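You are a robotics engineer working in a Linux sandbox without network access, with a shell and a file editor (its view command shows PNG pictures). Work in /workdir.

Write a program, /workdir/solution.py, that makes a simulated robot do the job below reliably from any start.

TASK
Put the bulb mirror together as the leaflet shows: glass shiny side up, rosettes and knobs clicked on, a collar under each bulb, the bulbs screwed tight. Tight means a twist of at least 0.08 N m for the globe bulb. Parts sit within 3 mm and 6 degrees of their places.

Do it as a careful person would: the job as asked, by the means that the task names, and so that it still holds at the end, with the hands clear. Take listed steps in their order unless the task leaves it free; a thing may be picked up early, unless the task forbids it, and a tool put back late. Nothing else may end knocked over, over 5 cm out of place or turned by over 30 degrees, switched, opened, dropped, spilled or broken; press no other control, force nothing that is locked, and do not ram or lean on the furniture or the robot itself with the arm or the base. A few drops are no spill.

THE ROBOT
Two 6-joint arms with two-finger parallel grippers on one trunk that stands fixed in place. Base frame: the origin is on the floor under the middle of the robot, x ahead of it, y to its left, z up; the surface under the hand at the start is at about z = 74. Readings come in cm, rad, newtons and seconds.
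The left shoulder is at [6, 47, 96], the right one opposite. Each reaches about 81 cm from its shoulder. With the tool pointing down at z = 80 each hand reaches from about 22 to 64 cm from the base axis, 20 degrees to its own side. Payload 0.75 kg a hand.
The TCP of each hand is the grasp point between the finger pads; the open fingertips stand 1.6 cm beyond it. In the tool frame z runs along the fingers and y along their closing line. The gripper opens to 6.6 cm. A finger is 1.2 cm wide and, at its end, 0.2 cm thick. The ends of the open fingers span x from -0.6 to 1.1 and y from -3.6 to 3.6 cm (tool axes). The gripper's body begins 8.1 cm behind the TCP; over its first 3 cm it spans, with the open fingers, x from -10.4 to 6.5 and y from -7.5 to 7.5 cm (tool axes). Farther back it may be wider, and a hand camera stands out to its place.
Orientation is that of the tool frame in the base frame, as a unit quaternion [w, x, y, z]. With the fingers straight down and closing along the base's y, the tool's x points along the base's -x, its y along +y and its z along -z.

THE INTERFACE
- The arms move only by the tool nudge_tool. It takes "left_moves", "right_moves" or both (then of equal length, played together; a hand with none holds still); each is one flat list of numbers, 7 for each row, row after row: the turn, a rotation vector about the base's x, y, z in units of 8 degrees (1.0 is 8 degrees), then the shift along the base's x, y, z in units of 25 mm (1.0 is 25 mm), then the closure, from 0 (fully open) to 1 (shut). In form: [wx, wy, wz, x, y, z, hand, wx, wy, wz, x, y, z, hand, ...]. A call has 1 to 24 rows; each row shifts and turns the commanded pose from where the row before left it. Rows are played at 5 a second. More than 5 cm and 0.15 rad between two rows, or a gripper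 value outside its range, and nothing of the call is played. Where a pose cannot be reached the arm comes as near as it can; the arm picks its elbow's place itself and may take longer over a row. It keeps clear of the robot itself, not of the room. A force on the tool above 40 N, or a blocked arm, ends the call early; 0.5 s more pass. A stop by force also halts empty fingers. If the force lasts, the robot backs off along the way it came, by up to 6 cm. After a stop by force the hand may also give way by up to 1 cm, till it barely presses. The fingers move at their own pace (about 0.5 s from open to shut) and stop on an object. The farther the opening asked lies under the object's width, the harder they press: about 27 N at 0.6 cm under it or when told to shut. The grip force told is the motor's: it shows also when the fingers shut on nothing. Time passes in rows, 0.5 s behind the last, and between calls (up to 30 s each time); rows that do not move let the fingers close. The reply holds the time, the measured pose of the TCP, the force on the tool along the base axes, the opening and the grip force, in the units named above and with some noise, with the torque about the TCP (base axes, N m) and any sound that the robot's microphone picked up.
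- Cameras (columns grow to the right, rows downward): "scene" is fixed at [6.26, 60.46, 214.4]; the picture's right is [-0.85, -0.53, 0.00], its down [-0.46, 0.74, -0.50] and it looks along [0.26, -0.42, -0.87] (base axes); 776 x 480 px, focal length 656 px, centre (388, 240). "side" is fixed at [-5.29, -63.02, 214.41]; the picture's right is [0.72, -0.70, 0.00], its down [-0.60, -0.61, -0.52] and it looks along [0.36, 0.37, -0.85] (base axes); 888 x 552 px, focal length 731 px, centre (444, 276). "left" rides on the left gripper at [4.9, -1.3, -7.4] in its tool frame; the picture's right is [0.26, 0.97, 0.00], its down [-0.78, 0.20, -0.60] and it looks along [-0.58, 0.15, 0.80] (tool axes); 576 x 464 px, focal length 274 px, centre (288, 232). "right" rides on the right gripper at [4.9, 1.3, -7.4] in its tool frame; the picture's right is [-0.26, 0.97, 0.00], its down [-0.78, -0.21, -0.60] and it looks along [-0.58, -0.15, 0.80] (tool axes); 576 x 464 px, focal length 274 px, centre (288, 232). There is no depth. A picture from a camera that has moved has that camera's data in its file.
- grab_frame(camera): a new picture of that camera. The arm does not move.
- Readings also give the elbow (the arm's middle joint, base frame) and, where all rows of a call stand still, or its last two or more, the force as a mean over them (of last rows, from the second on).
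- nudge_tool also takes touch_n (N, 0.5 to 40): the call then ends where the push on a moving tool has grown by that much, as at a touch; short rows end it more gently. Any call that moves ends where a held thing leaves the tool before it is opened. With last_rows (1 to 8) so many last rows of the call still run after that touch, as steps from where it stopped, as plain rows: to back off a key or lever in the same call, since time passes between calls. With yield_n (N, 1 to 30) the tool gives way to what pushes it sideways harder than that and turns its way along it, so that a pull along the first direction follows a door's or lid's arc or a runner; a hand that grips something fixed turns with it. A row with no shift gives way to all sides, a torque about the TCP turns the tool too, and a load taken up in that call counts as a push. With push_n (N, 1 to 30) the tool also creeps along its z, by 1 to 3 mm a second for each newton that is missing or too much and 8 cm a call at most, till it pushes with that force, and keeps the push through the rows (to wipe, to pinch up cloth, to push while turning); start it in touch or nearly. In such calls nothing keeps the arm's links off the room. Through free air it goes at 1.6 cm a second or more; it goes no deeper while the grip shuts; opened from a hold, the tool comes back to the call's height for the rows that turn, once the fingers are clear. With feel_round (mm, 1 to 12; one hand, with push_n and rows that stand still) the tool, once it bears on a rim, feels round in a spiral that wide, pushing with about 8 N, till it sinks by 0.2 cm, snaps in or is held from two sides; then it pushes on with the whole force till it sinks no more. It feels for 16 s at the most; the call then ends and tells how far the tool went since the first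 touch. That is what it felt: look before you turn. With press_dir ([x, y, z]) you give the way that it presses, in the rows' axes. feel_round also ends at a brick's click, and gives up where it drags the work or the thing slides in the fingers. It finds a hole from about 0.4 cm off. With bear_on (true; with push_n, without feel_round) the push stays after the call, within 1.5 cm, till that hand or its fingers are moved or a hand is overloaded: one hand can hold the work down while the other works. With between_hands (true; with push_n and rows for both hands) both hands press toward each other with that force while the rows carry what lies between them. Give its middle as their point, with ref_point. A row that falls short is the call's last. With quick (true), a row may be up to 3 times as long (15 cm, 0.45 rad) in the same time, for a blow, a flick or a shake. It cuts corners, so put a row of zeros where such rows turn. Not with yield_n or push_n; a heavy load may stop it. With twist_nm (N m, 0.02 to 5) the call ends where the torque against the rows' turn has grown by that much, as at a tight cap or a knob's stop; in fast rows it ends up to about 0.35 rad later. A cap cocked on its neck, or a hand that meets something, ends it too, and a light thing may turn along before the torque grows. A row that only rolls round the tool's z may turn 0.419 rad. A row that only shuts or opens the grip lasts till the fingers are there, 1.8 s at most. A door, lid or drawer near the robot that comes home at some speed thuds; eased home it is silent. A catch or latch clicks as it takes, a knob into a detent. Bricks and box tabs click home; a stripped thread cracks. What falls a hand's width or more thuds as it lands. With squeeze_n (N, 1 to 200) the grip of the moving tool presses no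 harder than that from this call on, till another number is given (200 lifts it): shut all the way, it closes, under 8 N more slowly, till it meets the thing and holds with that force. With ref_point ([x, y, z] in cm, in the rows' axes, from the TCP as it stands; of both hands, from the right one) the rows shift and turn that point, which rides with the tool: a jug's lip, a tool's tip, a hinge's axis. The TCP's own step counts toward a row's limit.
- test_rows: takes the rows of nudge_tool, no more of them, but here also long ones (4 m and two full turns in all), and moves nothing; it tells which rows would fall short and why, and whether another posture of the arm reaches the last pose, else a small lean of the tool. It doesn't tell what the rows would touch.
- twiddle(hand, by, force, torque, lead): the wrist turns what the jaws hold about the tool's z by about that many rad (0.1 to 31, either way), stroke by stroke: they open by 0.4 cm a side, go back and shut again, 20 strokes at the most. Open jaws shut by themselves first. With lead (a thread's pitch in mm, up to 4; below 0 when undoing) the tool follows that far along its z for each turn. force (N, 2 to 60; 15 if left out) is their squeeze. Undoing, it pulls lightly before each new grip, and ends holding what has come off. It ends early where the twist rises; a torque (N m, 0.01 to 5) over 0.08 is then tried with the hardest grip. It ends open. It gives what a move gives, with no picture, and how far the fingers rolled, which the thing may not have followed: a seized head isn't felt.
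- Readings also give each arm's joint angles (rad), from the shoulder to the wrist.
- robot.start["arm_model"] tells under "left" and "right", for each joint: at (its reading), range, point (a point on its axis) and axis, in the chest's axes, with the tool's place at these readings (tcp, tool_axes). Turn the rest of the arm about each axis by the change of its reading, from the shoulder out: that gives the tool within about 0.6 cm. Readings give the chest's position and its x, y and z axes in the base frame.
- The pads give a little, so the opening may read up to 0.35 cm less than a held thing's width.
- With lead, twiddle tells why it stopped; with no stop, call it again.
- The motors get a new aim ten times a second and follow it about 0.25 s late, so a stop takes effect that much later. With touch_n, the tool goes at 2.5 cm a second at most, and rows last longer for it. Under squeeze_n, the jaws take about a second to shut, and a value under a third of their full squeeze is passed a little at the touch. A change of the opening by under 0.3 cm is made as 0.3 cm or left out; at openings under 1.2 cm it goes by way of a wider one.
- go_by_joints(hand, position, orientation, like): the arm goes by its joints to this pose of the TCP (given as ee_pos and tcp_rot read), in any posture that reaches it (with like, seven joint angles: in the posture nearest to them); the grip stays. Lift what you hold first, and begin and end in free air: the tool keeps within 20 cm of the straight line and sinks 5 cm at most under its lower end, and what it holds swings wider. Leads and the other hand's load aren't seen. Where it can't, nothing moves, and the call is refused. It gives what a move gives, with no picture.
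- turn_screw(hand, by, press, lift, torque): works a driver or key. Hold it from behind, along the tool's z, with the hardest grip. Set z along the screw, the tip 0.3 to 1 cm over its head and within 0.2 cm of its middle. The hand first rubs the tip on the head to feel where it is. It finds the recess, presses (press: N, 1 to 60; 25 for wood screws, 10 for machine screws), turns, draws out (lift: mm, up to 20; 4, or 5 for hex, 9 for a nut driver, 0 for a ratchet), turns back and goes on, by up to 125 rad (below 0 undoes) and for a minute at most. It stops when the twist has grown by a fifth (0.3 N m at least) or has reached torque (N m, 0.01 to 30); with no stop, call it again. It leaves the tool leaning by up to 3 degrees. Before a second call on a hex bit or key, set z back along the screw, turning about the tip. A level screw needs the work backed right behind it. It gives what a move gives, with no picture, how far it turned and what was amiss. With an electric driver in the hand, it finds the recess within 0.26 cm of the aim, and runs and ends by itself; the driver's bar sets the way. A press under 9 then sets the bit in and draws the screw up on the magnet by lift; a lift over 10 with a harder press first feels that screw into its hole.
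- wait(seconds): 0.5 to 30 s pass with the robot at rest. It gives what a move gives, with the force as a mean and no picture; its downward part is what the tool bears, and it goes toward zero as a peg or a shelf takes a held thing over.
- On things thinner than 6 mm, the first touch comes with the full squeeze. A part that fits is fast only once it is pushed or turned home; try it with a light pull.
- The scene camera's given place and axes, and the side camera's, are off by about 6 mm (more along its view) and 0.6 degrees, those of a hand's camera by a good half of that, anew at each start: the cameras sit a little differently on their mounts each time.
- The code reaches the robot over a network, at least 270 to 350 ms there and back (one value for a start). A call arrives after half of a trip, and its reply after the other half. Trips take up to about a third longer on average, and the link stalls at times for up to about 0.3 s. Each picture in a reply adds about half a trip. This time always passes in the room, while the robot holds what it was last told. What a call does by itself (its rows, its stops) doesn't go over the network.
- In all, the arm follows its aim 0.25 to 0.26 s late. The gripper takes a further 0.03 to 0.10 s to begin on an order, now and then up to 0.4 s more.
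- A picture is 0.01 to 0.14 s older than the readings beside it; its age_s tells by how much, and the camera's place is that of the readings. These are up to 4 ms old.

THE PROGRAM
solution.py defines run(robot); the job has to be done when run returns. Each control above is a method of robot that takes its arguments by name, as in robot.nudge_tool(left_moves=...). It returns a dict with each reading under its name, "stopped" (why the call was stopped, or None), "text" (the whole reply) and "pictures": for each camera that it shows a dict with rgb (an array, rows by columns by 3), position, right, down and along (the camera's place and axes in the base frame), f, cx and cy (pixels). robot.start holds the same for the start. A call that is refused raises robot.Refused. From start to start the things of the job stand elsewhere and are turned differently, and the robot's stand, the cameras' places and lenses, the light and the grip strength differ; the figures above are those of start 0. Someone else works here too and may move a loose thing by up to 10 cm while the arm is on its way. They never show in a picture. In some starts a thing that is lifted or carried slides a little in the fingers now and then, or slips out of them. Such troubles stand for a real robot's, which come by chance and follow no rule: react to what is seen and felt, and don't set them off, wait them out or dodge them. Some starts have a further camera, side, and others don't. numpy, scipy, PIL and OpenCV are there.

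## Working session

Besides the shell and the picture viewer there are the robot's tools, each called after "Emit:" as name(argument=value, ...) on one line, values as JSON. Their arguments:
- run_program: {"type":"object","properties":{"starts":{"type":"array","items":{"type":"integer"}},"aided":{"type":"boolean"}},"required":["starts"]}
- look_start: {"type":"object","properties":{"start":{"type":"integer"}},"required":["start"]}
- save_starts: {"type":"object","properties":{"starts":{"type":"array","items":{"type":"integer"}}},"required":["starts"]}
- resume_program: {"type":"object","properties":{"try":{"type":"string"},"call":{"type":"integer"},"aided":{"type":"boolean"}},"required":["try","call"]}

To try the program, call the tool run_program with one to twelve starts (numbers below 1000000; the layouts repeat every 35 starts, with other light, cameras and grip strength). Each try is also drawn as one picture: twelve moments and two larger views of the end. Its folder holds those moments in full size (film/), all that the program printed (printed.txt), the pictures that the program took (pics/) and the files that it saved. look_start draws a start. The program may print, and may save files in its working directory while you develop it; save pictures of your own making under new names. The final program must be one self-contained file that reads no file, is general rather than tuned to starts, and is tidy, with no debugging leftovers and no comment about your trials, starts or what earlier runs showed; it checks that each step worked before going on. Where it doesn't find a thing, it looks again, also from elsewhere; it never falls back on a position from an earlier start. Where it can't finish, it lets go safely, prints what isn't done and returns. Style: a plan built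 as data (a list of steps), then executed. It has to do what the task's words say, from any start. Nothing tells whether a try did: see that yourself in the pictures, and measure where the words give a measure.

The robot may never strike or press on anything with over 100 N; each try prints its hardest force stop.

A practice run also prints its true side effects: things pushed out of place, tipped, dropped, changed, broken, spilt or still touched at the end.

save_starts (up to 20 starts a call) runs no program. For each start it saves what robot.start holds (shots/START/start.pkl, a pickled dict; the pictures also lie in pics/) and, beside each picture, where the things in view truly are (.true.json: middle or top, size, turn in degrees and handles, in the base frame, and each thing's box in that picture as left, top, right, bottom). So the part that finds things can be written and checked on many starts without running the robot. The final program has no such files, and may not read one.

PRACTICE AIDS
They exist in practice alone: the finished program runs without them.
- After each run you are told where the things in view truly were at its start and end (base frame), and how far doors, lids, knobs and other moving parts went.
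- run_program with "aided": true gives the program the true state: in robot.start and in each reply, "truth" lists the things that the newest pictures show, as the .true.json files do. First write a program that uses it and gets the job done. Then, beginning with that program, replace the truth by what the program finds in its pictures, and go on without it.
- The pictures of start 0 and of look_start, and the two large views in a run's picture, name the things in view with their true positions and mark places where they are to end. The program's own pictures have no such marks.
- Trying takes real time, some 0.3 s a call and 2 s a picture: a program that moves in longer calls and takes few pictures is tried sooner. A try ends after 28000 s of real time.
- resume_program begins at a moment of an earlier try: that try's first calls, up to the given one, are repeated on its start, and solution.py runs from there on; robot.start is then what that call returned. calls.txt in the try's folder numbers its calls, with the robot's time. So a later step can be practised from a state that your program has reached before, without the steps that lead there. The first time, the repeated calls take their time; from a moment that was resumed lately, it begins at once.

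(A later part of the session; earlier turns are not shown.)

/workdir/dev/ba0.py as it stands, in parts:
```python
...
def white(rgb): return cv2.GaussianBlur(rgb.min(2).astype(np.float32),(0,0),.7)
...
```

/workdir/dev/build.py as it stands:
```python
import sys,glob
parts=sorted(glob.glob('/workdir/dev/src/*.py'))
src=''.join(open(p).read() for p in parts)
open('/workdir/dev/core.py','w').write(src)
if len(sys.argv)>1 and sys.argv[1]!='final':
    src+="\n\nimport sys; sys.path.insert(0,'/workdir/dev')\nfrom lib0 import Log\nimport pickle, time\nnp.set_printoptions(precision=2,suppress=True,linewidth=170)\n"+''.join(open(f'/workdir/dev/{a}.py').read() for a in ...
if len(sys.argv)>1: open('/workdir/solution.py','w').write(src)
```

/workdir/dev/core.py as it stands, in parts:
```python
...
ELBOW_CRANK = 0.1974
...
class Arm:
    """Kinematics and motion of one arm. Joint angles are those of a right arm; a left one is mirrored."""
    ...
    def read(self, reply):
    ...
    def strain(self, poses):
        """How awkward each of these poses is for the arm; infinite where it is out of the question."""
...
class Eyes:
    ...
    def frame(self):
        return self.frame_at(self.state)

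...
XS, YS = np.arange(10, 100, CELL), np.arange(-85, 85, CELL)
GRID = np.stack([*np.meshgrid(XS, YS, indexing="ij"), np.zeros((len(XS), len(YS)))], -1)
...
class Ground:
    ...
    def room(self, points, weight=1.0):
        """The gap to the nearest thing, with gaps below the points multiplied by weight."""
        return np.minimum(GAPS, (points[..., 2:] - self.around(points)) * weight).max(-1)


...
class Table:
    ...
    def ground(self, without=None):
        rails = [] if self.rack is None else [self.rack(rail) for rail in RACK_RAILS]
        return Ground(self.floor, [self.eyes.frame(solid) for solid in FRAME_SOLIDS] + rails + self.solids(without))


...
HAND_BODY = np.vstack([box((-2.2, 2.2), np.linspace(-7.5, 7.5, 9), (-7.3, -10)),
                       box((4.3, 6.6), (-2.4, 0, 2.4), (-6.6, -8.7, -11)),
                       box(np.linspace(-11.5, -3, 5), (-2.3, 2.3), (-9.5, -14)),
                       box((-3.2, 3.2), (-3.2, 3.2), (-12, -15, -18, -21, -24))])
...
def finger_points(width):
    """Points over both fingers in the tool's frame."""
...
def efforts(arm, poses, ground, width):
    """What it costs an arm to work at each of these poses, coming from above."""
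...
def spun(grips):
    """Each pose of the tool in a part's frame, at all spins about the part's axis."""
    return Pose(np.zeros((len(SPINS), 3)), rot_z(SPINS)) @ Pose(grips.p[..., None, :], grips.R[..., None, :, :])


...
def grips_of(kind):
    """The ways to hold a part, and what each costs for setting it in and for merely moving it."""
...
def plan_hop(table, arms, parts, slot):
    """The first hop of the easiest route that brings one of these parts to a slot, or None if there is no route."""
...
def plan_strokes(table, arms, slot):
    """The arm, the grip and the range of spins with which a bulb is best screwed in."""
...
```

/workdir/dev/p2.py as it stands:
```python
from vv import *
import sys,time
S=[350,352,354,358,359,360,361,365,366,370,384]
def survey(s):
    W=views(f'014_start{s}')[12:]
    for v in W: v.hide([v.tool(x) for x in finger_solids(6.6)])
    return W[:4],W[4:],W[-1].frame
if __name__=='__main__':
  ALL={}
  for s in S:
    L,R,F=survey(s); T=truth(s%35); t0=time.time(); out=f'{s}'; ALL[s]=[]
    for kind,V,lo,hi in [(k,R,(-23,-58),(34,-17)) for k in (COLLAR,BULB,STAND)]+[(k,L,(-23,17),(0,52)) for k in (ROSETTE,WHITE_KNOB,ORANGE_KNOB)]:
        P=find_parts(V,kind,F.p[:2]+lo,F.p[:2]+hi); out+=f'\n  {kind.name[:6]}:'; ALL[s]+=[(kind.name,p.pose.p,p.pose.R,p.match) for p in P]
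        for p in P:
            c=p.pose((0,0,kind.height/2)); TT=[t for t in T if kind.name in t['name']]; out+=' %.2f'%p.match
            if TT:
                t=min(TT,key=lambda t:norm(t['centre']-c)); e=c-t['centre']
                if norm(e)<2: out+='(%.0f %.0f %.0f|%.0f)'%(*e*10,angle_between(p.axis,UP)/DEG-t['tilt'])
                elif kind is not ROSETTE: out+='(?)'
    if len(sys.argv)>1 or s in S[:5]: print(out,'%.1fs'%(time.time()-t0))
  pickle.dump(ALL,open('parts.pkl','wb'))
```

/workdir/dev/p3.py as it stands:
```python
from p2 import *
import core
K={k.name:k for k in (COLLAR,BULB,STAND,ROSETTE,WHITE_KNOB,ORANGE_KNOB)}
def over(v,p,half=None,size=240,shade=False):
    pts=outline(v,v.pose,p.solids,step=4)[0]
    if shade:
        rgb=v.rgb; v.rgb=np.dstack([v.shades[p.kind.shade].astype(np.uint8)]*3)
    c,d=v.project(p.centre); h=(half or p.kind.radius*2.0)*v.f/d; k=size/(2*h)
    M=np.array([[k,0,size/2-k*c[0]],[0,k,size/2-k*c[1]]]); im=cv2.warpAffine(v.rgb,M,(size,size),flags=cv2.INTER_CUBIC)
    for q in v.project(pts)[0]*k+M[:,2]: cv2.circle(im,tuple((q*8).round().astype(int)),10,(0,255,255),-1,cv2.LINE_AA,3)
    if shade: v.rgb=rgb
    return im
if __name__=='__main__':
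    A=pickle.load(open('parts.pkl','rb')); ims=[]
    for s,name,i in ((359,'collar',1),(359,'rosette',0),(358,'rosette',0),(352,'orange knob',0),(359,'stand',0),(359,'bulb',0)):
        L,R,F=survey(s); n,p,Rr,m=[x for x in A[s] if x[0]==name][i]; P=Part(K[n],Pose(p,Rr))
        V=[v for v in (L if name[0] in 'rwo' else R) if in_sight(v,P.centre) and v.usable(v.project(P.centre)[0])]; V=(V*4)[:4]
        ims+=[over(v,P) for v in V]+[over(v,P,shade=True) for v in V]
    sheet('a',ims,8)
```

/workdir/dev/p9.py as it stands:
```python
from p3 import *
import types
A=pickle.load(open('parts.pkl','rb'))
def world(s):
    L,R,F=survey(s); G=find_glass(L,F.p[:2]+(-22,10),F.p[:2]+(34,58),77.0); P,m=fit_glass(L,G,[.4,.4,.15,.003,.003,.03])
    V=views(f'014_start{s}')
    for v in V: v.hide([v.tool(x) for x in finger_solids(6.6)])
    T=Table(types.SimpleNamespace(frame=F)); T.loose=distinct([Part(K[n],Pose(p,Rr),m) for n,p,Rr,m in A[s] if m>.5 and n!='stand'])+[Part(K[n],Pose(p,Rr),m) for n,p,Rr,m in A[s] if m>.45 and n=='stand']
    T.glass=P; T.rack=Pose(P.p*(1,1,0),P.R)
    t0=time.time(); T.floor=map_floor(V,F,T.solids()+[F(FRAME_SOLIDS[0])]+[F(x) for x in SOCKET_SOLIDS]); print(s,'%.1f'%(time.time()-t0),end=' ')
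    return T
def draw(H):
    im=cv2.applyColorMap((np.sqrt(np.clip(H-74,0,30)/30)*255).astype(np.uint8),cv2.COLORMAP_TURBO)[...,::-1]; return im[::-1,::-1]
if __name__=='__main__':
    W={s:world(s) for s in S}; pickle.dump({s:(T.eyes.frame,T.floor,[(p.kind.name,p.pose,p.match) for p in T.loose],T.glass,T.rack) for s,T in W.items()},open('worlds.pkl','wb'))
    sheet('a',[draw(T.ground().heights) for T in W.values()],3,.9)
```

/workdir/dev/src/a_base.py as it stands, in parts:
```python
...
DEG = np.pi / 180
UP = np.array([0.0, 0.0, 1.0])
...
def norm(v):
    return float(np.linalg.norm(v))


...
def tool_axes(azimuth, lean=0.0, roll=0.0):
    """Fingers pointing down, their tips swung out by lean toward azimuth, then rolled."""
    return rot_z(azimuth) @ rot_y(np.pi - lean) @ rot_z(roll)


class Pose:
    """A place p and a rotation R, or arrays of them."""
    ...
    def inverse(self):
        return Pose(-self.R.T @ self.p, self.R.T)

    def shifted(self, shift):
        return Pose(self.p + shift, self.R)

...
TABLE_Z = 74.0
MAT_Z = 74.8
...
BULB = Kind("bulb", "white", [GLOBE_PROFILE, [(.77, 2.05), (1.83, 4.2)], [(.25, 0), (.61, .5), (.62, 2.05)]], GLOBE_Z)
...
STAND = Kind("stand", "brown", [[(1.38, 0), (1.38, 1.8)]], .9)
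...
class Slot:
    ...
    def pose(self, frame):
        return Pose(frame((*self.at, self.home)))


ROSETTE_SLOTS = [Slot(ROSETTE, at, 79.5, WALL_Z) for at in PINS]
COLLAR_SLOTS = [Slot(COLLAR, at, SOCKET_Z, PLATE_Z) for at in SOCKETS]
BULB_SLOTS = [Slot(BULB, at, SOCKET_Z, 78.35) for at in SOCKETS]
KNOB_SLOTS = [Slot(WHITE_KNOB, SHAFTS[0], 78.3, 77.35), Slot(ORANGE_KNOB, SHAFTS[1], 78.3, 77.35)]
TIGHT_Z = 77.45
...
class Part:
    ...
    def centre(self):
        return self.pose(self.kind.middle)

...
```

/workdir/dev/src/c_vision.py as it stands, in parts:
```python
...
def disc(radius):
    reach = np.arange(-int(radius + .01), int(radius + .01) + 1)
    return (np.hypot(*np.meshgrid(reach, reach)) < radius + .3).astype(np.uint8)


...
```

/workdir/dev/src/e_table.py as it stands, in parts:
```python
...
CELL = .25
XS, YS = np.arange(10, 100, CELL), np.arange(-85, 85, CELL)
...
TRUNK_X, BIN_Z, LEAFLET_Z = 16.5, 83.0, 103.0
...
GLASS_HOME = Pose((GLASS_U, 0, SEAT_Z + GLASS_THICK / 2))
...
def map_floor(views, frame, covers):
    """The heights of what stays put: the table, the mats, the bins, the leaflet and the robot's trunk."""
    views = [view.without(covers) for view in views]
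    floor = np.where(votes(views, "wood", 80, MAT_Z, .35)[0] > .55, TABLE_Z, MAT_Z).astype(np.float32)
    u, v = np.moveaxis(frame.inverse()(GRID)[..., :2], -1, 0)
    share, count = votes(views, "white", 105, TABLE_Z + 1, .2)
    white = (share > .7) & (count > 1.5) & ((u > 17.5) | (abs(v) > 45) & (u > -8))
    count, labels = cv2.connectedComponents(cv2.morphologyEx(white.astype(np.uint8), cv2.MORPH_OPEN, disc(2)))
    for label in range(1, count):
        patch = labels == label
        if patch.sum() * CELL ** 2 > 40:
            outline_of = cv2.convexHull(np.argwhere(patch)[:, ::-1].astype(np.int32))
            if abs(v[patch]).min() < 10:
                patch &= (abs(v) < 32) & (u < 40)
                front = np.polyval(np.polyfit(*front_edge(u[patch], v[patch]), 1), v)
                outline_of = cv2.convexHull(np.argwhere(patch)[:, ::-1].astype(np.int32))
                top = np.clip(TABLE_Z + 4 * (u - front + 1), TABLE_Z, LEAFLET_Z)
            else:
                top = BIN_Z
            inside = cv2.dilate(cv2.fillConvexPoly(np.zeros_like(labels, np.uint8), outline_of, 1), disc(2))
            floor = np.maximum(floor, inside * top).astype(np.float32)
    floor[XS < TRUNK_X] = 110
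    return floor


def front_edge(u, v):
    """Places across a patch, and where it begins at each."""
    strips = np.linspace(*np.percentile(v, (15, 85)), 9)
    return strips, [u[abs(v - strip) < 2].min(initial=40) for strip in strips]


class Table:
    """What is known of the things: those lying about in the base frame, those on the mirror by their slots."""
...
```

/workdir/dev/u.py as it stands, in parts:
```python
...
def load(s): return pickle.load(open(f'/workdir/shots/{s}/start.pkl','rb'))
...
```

View /workdir/v/a.png

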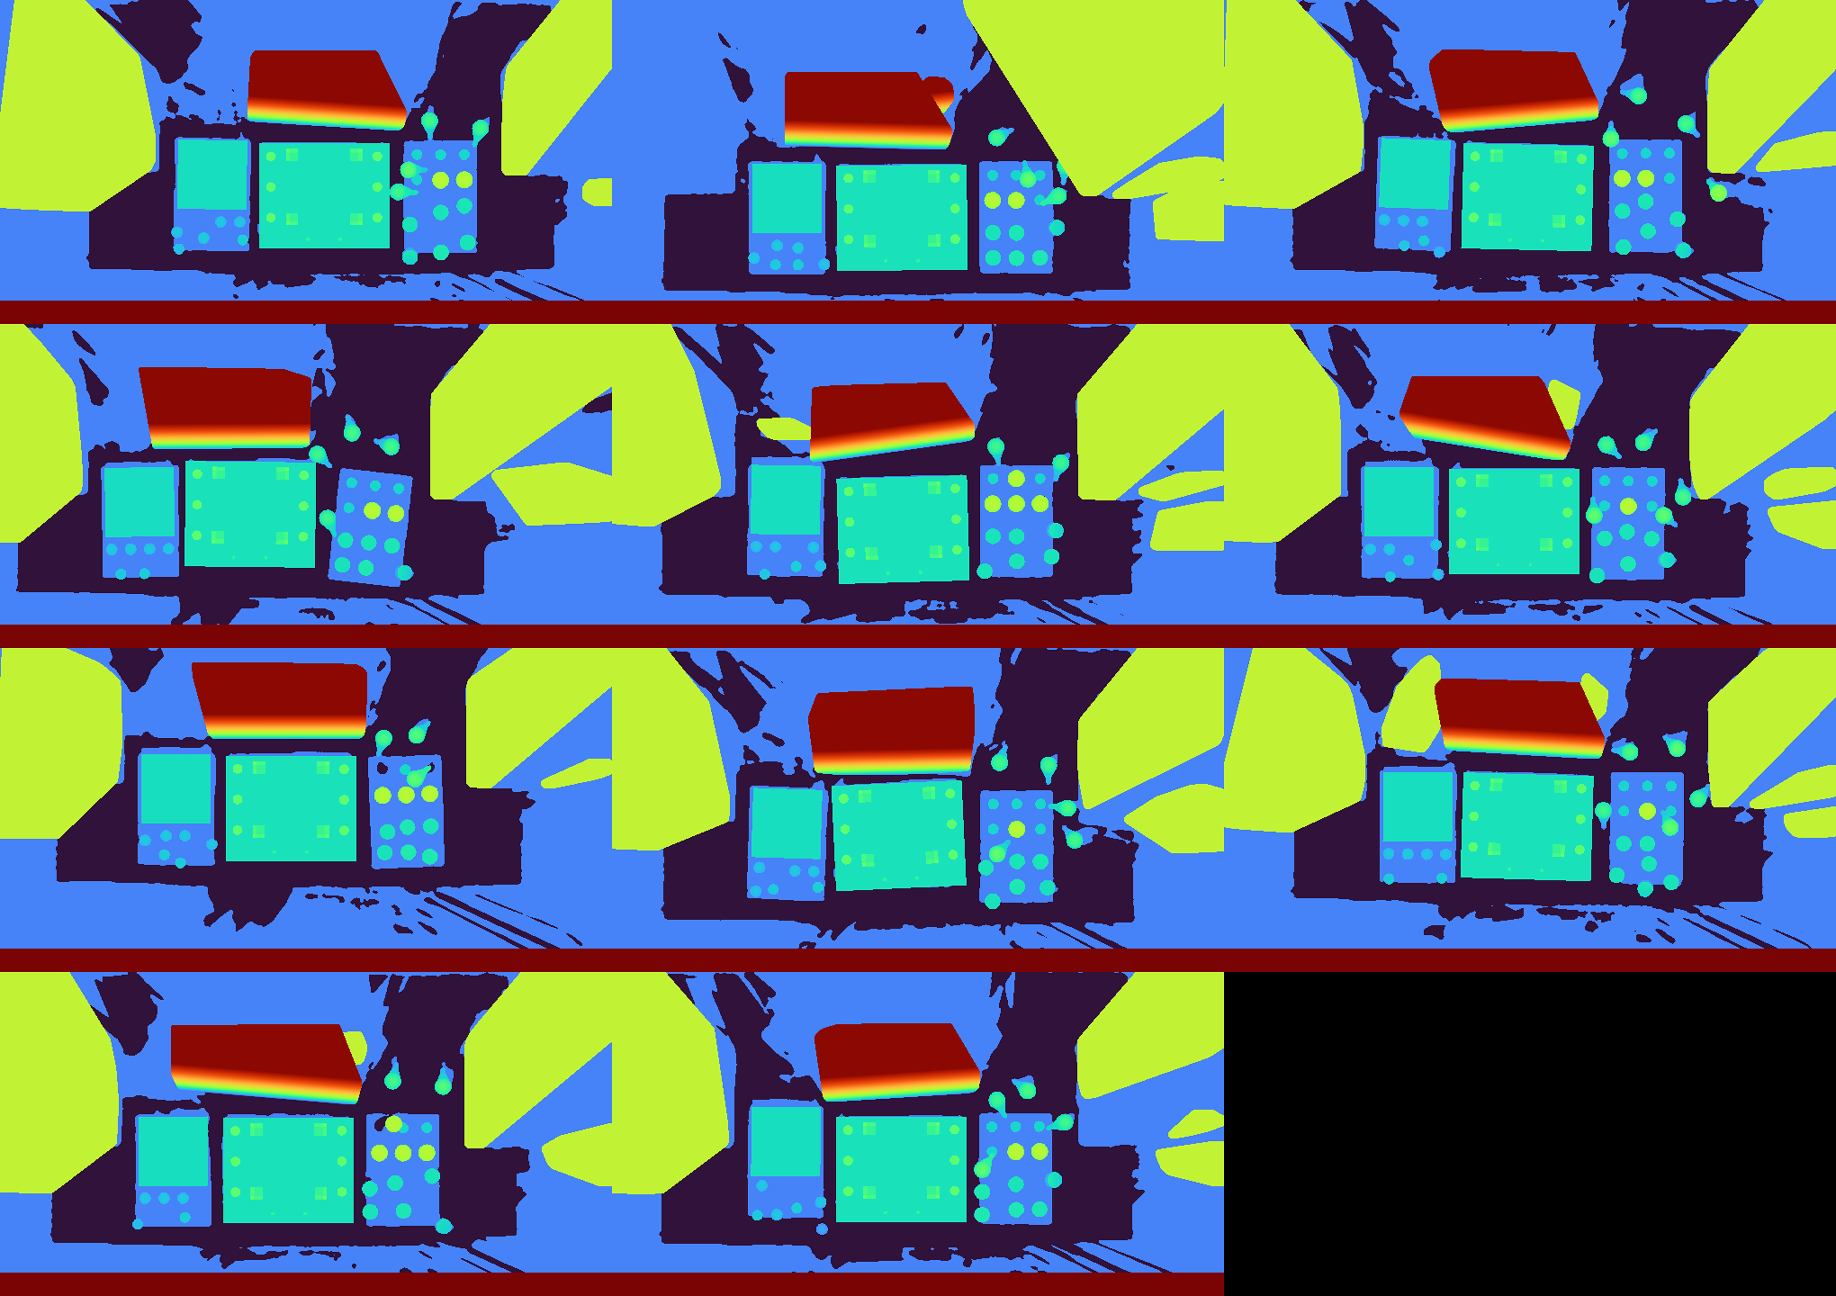

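```bash
cd /workdir/dev; python3 - <<'E'
s=open('src/e_table.py').read()
a=s.index('    white = (share > .7)'); b=s.index('    floor[XS < TRUNK_X]')
s=s[:a]+'''    white = (share > .7) & (count > 1.5) & (u < 36) & ((u > 17.5) | (abs(v) > 45) & (u > -8))
    count, labels = cv2.connectedComponents(cv2.morphologyEx(white.astype(np.uint8), cv2.MORPH_OPEN, disc(2)))
    for patch in (labels == label for label in range(1, count)):
        if patch.sum() * CELL ** 2 > 60:
            hull = cv2.convexHull(np.argwhere(patch)[:, ::-1].astype(np.int32))
            inside = cv2.dilate(cv2.fillConvexPoly(np.zeros_like(labels, np.uint8), hull, 1), disc(2))
            top = BIN_Z
            if abs(v[patch]).min() < 10:
                behind = u - np.polyval(np.polyfit(*front_edge(u[patch], v[patch]), 1), v)
                top = np.clip(TABLE_Z + 4 * (behind + 1), TABLE_Z, LEAFLET_Z)
            floor = np.maximum(floor, inside * top).astype(np.float32)
'''+s[b:]
open('src/e_table.py','w').write(s)
E
sed -i 's/m>.45 and n==/m>.3 and n==/' p9.py; python3 build.py; python3 p9.py; cat > p10.py <<'E'
from p3 import *
import types
def arms_for(s):
    rb=types.SimpleNamespace(start=load(s%35)); return [Arm(rb,n) for n in ('left','right')]
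def table_of(w):
    F,floor,parts,glass,rack=w; T=Table(types.SimpleNamespace(frame=F)); T.floor=floor; T.loose=[Part(K[n],p,m) for n,p,m in parts]; T.glass=F@GLASS_HOME; T.rack=rack; return T
def lean_of(g): return np.arctan2(g.R[2,0],-g.R[2,2])/DEG
def dry(s,w,kinds):
    T=table_of(w); A=arms_for(s); out=f'{s} {T.eyes.frame.p[:2]}'; t0=time.time()
    for slot in ROSETTE_SLOTS+COLLAR_SLOTS+BULB_SLOTS+KNOB_SLOTS:
        out+=('\n  '+slot.kind.name[:3]+': ' if slot in (ROSETTE_SLOTS[0],COLLAR_SLOTS[0],BULB_SLOTS[0],KNOB_SLOTS[0]) else ' | ')
        for k in range(4):
            if slot.kind.name[0] not in kinds: T.loose.remove([p for p in T.loose if p.kind is slot.kind][0]); break
            h=plan_hop(T,A,[p for p in T.loose if p.kind is slot.kind],slot)
            if h is None: out+='NONE'; break
            out+='%s%.0f(%.1f)%s'%(h.arm.name[0],lean_of(h.grip),h.cost,'' if h.site.slot is slot else '>s>' if h.site.slot else '>>')
            T.loose.remove(h.part)
            if h.part.kind is BULB and h.part.centre[2]>79 and h.part.centre[2]<82: T.loose.append(Part(STAND,h.part.pose))
            if h.site.slot is slot: break
            T.loose.append(Part(slot.kind,h.site.pose))
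        T.placed[slot]=slot.home
        if slot.kind is BULB:
            c,b=plan_strokes(T,A,slot); T.placed[slot]=TIGHT_Z
            out+=' [%s%.0f %d %.1f]'%(b[0].name[0],lean_of(b[1]),len(b[2])*10-10,c) if b else ' [NOSCREW]'
    print(out,'%.0fs'%(time.time()-t0))
if __name__=='__main__':
    W=pickle.load(open('worlds.pkl','rb'))
    for s in (map(int,sys.argv[2:]) if sys.argv[2:] else W): dry(s,W[s],sys.argv[1])
E
python3 p10.py rcbwo
```

```text
350 1.8 352 1.8 354 2.0 358 1.8 359 1.9 360 1.8 361 1.8 365 1.4 366 1.1 370 1.1 384 1.1 350 [45.4  -5.17]
  ros: l-35(2.8) | l-5(4.3)>>r-20(1.1) | l-5(0.4) | l10(4.1)>>r-15(0.5)
  col: r-0(4.3)>>l-25(1.3) | r-15(0.7) | r-0(3.6)>>l-20(0.6) | r5(0.1) | r30(2.8) | r15(0.3)
  bul: r-32(4.3)>s>l-32(0.4) [l-35 90 4.3] | r-24(0.3) [r-25 100 3.2] | r-96(7.2)>>r-48(2.1) [l-20 100 3.1] | r-72(5.2) [r-15 100 3.1] | r112(5.9)>>r-40(0.8) [l-15 100 3.1] | r-104(6.6)>>r-32(0.6) [r-15 100 3.1]
  whi: l-10(0.3) | l25(7.8) 19s
352 [39.38  4.35]
  ros: l-15(0.8) | l5(4.5)>>r-25(1.3) | l5(0.3) | l-15(1.2)
  col: r-10(3.4)>>l-5(0.1) | r-15(0.7) | r-10(3.5)>>l-0(0.0) | r-0(0.1) | r-15(3.5)>>l-0(0.0) | r5(0.0)
  bul: r-24(3.9)>s>l-32(0.4) [l-15 100 3.1] | r-24(0.3) [r-25 100 3.2] | r-72(7.3)>s>l-32(0.5) [l-15 100 3.1] | r-104(5.0)>>r-32(0.6) [r-15 100 3.1] | r64(11.0)>>r-48(2.8) [l-15 100 3.2] | r88(13.8)>>r-32(0.7) [r-15 100 3.1]
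  whi: l10(0.2) | l15(4.4) 21s
354 [45.08  0.55]
  ros: l-25(1.8) | l-5(5.1)>>r-25(1.6) | l-0(0.2) | l-5(10.7)>>r-10(0.4)
  col: r-10(4.0)>>l-20(0.7) | r-20(1.0) | r-10(3.5)>>l-10(0.1) | r-0(0.2) | r-10(3.5)>>l-10(0.1) | r15(0.5)
  bul: r-24(5.0)>s>l-40(1.6) [l-30 100 3.5] | r-24(0.2) [r-30 100 3.5] | r-24(5.3)>s>l-40(1.8) [l-15 100 3.1] | r-48(3.5) [r-15 100 3.1] | r-64(6.2) [l-15 100 3.1] | r-40(17.6) [r-15 100 3.1]
  whi: l-5(0.5) | l-5(14.7) 18s
358 [46.99 15.33]
  ros: l-20(1.0) | l35(3.2) | l5(0.3) | l5(0.4)
  col: l-25(2.0) | r-40(5.1) | r-10(3.3)>>l-10(0.2) | r-30(2.1) | r-10(3.5)>>l-10(0.2) | r-20(1.0)
  bul: r-24(3.3)>s>l-24(0.0) [l-15 100 3.1] | r-48(2.6) [l-45 60 8.7] | r48(9.0)>s>l-24(0.2) [l-15 100 3.1] | r-104(11.9)>>r-32(0.5) [l-35 90 4.7] | NONE [l-15 100 3.2] | NONE [l-25 100 3.3]
  whi: l5(2.4) | l10(3.2) 19s
359 [42.75  4.01]
  ros: l-15(0.9) | l-0(5.1)>>r-30(1.9) | l5(0.3) | l-20(1.3)
  col: r-15(3.5)>>l-10(0.2) | r-20(1.2) | r-15(3.5)>>l-0(0.0) | r-5(0.2) | r-15(3.5)>>l-0(0.0) | r5(0.0)
  bul: r-24(4.2)>s>l-32(0.8) [l-15 100 3.1] | r-24(0.3) [r-30 100 3.7] | r-24(4.1)>s>l-32(0.9) [l-15 100 3.1] | r-24(0.3) [r-15 100 3.1] | r-104(9.3)>>r-48(3.3) [l-15 100 3.1] | r-104(6.6)>>r-32(0.5) [r-15 100 3.1]
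  whi: l5(0.2) | l-15(15.0) 24s
360 [44.97  4.24]
  ros: l-25(0.9) | l-5(5.5)>>r-30(2.3) | l5(0.3) | l-20(1.5)
  col: r-15(3.9)>>l-15(0.4) | r-25(1.4) | r-15(3.6)>>l-0(0.0) | r-10(0.4) | r-20(3.7)>>l-5(0.0) | r-0(0.0)
  bul: r-24(4.2)>s>l-32(0.9) [l-25 100 3.2] | r-32(0.2) [r-35 90 4.0] | r-40(6.4)>s>l-32(1.0) [l-15 100 3.1] | r-56(2.5) [r-15 100 3.1] | r-40(9.2)>s>l-32(1.1) [l-15 100 3.1] | r-104(6.8)>>r-32(0.5) [r-15 100 3.1]
  whi: l5(0.4) | l25(2.6) 21s
361 [55.23  4.07]
  ros: l-40(4.3) | NONE | l-5(0.0) | l-35(3.0)
  col: r-30(7.1)>>l-30(2.7) | r-40(7.9) | r-30(5.0)>>l-20(0.6) | r-25(1.7) | r-30(4.8)>>l-15(0.4) | r-10(0.6)
  bul: r-24(7.1)>s>l-48(4.0) [l-40 70 5.8] | r-40(2.7) [r-45 40 10.4] | r-24(6.6)>s>l-48(3.6) [l-30 100 3.4] | r-56(5.6) [r-35 90 4.3] | NONE [l-15 100 3.1] | NONE [r-20 100 3.1]
  whi: l-5(2.4) | l25(2.3) 14s
365 [47.73  5.19]
  ros: l-25(1.5) | l-0(8.0)>>r-35(4.6) | l5(0.3) | l-25(1.9)
  col: r-20(4.3)>>l-20(0.5) | r-30(2.6) | r-20(3.8)>>l-5(0.0) | r-15(0.8) | r-20(3.9)>>l-5(0.1) | r5(0.3)
  bul: r-24(4.5)>s>l-40(1.2) [l-30 100 3.3] | r-40(0.8) [r-40 70 5.5] | r-24(5.4)>s>l-40(1.3) [l-15 100 3.1] | r-40(3.5) [r-30 100 3.3] | r104(8.8)>>r-32(4.8)>s>l-40(1.4) [l-15 100 3.1] | r104(5.9)>>r-32(0.4) [r-15 100 3.1]
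  whi: l-0(0.0) | l-15(5.3) 21s
366 [50.19  0.68]
  ros: l-35(3.1) | l-15(6.6)>>r-35(3.1) | l-5(0.0) | l-35(2.9)
  col: r-15(5.2)>>l-30(1.7) | r-30(2.0) | r-15(3.9)>>l-15(0.3) | r-15(0.6) | r-15(4.0)>>l-15(0.3) | r10(0.3)
  bul: r-24(6.6)>s>l-48(3.3) [l-40 100 4.7] | r-32(1.3) [r-35 80 4.7] | r-32(7.4)>s>l-48(3.3) [l-20 100 3.2] | r56(5.4) [r-20 100 3.2] | r-48(9.6) [l-15 100 3.1] | NONE [r-15 100 3.1]
  whi: l-5(0.1) | l-25(3.7) 16s
370 [44.74  4.67]
  ros: l-20(1.3) | l5(5.7)>>r-30(2.4) | l5(0.3) | NONE
  col: r-15(3.8)>>l-15(0.3) | r-20(1.6) | r-20(3.6)>>l-0(0.0) | r-10(0.4) | r-20(3.7)>>l-0(0.0) | r15(0.5)
  bul: r-24(4.1)>s>l-32(0.8) [l-20 100 3.2] | r-24(0.3) [r-35 90 4.1] | r-24(4.2)>s>l-32(0.9) [l-15 100 3.1] | r-24(0.2) [r-15 100 3.1] | r-40(6.9)>s>l-32(1.0) [l-15 100 3.1] | r-40(4.0) [r-15 100 3.1]
  whi: l5(0.1) | l15(1.3) 21s
384 [45.02  4.47]
  ros: l-20(1.3) | l-0(5.7)>>r-30(2.4) | l5(0.3) | l-20(1.5)
  col: r-20(3.8)>>l-15(0.3) | r-25(1.5) | r-15(3.6)>>l-0(0.0) | r-10(0.4) | r-20(3.7)>>l-0(0.0) | r-0(0.0)
  bul: r-24(4.2)>s>l-32(0.9) [l-25 100 3.2] | r-24(0.4) [r-35 90 4.1] | r-64(5.9)>s>l-32(1.0) [l-15 100 3.1] | r-48(2.1) [r-15 100 3.1] | r-72(6.3)>s>l-32(1.1) [l-15 100 3.1] | r-112(6.7)>>r-32(0.5) [r-15 100 3.1]
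  whi: l-5(0.5) | l20(4.0) 22s
```

```bash
cd /workdir/dev; sed -i 's/np.arctan2(g.R\[2,0\],-g.R\[2,2\])/np.arctan2(-g.R[2,0],-g.R[2,2])/' p10.py; cat > p11.py <<'E'
from p10 import *
W=pickle.load(open('worlds.pkl','rb'))
for s in W:
    T=table_of(W[s]); A=arms_for(s)
    for p in list(T.loose):
        if p.kind is STAND: continue
        keep=T.loose; T.loose=[q for q in keep if q.kind is STAND] if p.kind is BULB else [q for q in keep if q.kind is not p.kind]
        g=T.ground(without=p); T.loose=keep
        G=grips_of(p.kind)[0]; P=p.pose@spun(G); a=A[p.centre[1]<0]
        c=efforts(a,P,g,p.kind.opening); st=np.maximum(a.strain(P),a.strain(P.shifted(UP*4.5)))
        if c.min()>3:
            i=np.unravel_index((c if np.isfinite(c.min()) else st).argmin(),c.shape); pose=P[i]; f=finger_points(p.kind.opening)
            r=g.room(pose(f),np.where(f[:,2:]>.5,4,1.5)); rb=g.room(pose(HAND_BODY))
            print(s,p.kind.name,p.centre,'dist %.1f'%norm((p.centre-a.shoulder)[:2]),'axis',p.axis,'m %.2f'%p.match,'cost %.1f strain %.1f (min %.1f)'%(c.min(),st[i],st.min()),'fing %.2f'%r.min(),f[r.argmin()],'body %.2f'%rb.min(),HAND_BODY[rb.argmin()],'toolz',pose.R[:,2])
E
python3 p11.py
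```

```text
Traceback (most recent call last):
  File "/workdir/dev/p11.py", line 9, in <module>
    G=grips_of(p.kind)[0]; P=p.pose@spun(G); a=A[p.centre[1]<0]
                                               ~^^^^^^^^^^^^^^^
TypeError: list indices must be integers or slices, not numpy.bool
```

```bash
cd /workdir/dev; sed -i 's/A\[p.centre\[1\]<0\]/A[int(p.centre[1]<T.eyes.frame.p[1])]/' p11.py; python3 p11.py
```

```text
350 orange knob [30.72 35.11 75.14] dist 27.4 axis [-0.  0.  1.] m 0.97 cost 6.0 strain 0.0 (min 0.0) fing 0.00 [-0.14  1.99  1.6 ] body 2.25 [-2.2 -7.5 -7.3] toolz [-0.3   0.17 -0.94]
352 orange knob [26.33 39.47 75.39] dist 21.7 axis [0.02 0.02 1.  ] m 0.94 cost 3.4 strain 0.1 (min 0.0) fing 0.19 [-0.14 -2.19  1.6 ] body 2.25 [-2.2 -7.5 -7.3] toolz [-0.39 -0.46 -0.8 ]
352 bulb [ 50.07 -30.71  77.28] dist 47.0 axis [-0.93 -0.19  0.31] m 0.88 cost 3.8 strain 0.0 (min 0.0) fing 0.15 [-0.14 -2.85  1.6 ] body 2.25 [-2.2 -7.5 -7.3] toolz [ 0.18 -0.27 -0.95]
352 bulb [ 53.75 -41.05  76.48] dist 48.1 axis [ 0.94 -0.11  0.31] m 0.80 cost 7.1 strain 0.4 (min 0.0) fing 0.00 [0.34 3.05 1.6 ] body 1.50 [-11.5   2.3  -9.5] toolz [ 0.28 -0.61 -0.74]
354 bulb [ 73.22 -30.28  76.6 ] dist 69.3 axis [-0.22 -0.91  0.34] m 0.95 cost 15.1 strain 4.0 (min 3.6) fing -0.19 [-0.14 -3.05  1.6 ] body 1.19 [-11.5  -2.3  -9.5] toolz [ 0.6   0.38 -0.7 ]
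354 orange knob [31.64 34.79 75.25] dist 28.4 axis [ 0.02 -0.01  1.  ] m 0.92 cost 13.7 strain 1.1 (min 0.0) fing -0.34 [0.83 1.99 1.6 ] body 2.25 [-2.2 -7.5 -7.3] toolz [ 0.06 -0.02 -1.  ]
354 rosette [29.86 25.04 75.09] dist 32.4 axis [0.02 0.09 1.  ] m 0.66 cost 7.0 strain 1.0 (min 0.0) fing 0.00 [-0.14  2.1   1.6 ] body 2.25 [-2.2 -7.5 -7.3] toolz [ 0.07 -0.07 -1.  ]
358 bulb [ 69.6  -12.93  76.62] dist 72.1 axis [-0.91 -0.25  0.33] m 0.93 cost inf strain inf (min inf) fing -9.78 [ 3.2   6.15 -7.3 ] body -21.71 [  3.2   3.2 -24. ] toolz [-0.13 -0.27  0.95]
358 bulb [63.72 -3.31 76.34] dist 72.4 axis [0.67 0.7  0.25] m 0.88 cost inf strain inf (min inf) fing -7.76 [ 0.4  -5.85 -4.  ] body -4.07 [-2.2 -7.5 -7.3] toolz [ 0.89  0.02 -0.46]
358 bulb [45.91 -6.12 76.42] dist 57.1 axis [0.92 0.39 0.06] m 0.83 cost 6.3 strain 0.2 (min 0.2) fing -0.01 [-0.71  3.75  0.  ] body 2.25 [-2.2 -7.5 -7.3] toolz [ 0.18  0.29 -0.94]
359 orange knob [30.38 42.44 75.22] dist 24.8 axis [-0.01  0.01  1.  ] m 0.96 cost 14.3 strain 0.1 (min 0.0) fing -0.40 [-0.14 -1.99  1.6 ] body 2.25 [-2.2 -7.5 -7.3] toolz [-0.36 -0.45 -0.82]
361 bulb [ 75.66 -30.9   76.94] dist 71.5 axis [-0.69  0.65  0.32] m 0.89 cost inf strain inf (min inf) fing -11.25 [ 0.3  -6.15 -7.3 ] body -26.12 [ -3.2  -3.2 -24. ] toolz [0.21 0.62 0.75]
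361 bulb [ 74.79 -21.72  76.64] dist 73.3 axis [ 0.91 -0.29  0.28] m 0.84 cost inf strain inf (min inf) fing 0.25 [-2.39  6.   -5.6 ] body -0.80 [-11.5   2.3  -9.5] toolz [ 0.76  0.03 -0.65]
361 bulb [ 63.46 -30.44  77.25] dist 59.8 axis [-0.63  0.77 -0.04] m 0.79 cost 3.1 strain 1.5 (min 0.4) fing 0.37 [-0.14  3.05  1.6 ] body 2.25 [-2.2 -7.5 -7.3] toolz [ 0.43 -0.37 -0.82]
365 orange knob [32.78 40.04 75.37] dist 27.7 axis [0.02 0.02 1.  ] m 0.96 cost 4.6 strain 0.3 (min 0.0) fing 0.11 [-0.14 -2.19  1.6 ] body 2.25 [-2.2 -7.5 -7.3] toolz [ 0.31  0.36 -0.88]
366 bulb [ 54.69 -20.55  76.44] dist 55.4 axis [0.93 0.02 0.38] m 0.89 cost inf strain 0.1 (min 0.1) fing -6.88 [0.34 3.05 1.6 ] body 2.25 [-2.2 -7.5 -7.3] toolz [ 0.2   0.27 -0.94]
384 orange knob [32.29 44.44 75.34] dist 26.4 axis [-0.    0.03  1.  ] m 0.98 cost 3.1 strain 0.0 (min 0.0) fing 0.21 [-0.14 -1.99  1.6 ] body 2.25 [-2.2 -7.5 -7.3] toolz [-0.47 -0.2  -0.86]
```

```bash
cd /workdir/dev; cat > p12.py <<'E'
from p10 import *
W=pickle.load(open('worlds.pkl','rb'))
a=arms_for(358)[1]; print(a.shoulder,a.upper,a.fore,a.hand)
for l in (25,35,45,55,65,75):
    print(l,[ (d,np.round(a.inverse(Pose(a.shoulder*[1,1,0]+(d,0,76.3),tool_axes(0,l*DEG)))[[2,4]]-[ELBOW_CRANK,0],2)) for d in (66,69,72,75)])
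for s,(F,floor,parts,g,r) in W.items():
    u,v=np.moveaxis(F.inverse()(GRID)[...,:2],-1,0); out=[]
    for side in (1,-1):
        m=((abs(floor-MAT_Z)<.01)&(v*side>18.6)&(v*side<47)&(u<15.5)&(u>-20)).astype(np.uint8); m=cv2.morphologyEx(m,cv2.MORPH_OPEN,disc(12))
        n,l,st,_=cv2.connectedComponentsWithStats(m); k=1+st[1:,4].argmax(); R=cv2.minAreaRect(np.argwhere(l==k).astype(np.float32)); out+=[np.sort(R[1])*CELL+CELL,F.inverse()(np.array([R[0][0]*CELL+XS[0],R[0][1]*CELL+YS[0],0]))[:2]]
    print(s,*out)
E
python3 p12.py
```

```text
[  6.   -46.98  96.01] 30.587059355224063 29.997874924734248 19.97502941174305
25 [(66, array([0.63, 0.79])), (69, array([0.03, 1.09])), (72, array([nan, nan])), (75, array([nan, nan]))]
35 [(66, array([0.89, 0.45])), (69, array([0.63, 0.59])), (72, array([nan, nan])), (75, array([nan, nan]))]
45 [(66, array([1.07, 0.14])), (69, array([0.85, 0.25])), (72, array([0.57, 0.4 ])), (75, array([nan, nan]))]
55 [(66, array([1.18, 0.15])), (69, array([0.99, 0.05])), (72, array([0.76, 0.08])), (75, array([0.43, 0.26]))]
65 [(66, array([1.25, 0.42])), (69, array([1.07, 0.32])), (72, array([0.86, 0.2 ])), (75, array([0.59, 0.06]))]
75 [(66, array([1.26, 0.68])), (69, array([1.09, 0.57])), (72, array([0.89, 0.46])), (75, array([0.63, 0.31]))]
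350 [21.5  30.75] [ 0.1  31.05] [20.75 31.75] [ -0.41 -32.08]
352 [21.75 31.25] [-0.03 31.9 ] [21.25 31.25] [  0.02 -32.1 ]
354 [21.82 31.57] [-0.11 31.35] [20.75 30.25] [  0.48 -32.88]
358 [21.75 32.25] [-1.83 30.65] [21.74 31.7 ] [ -3.33 -32.98]
359 [21.5 28. ] [ 1.77 32.58] [21. 30.] [  0.75 -31.92]
360 [21.75 31.25] [-0.19 31.76] [21.25 31.5 ] [ -0.62 -31.74]
361 [21.75 31.5 ] [-0.16 31.68] [20.68 31.69] [ -0.6  -32.14]
365 [22.19 32.18] [-0.52 30.91] [20.75 31.5 ] [ -4.63 -32.5 ]
366 [21.5  32.25] [-0.32 30.2 ] [20.75 31.5 ] [ -0.1 -33.2]
370 [21.25 31.  ] [-0.   32.08] [20.5  31.25] [ -0.09 -31.55]
384 [21. 29.] [ 1.   32.15] [21.25 31.  ] [ -0.04 -31.97]
```

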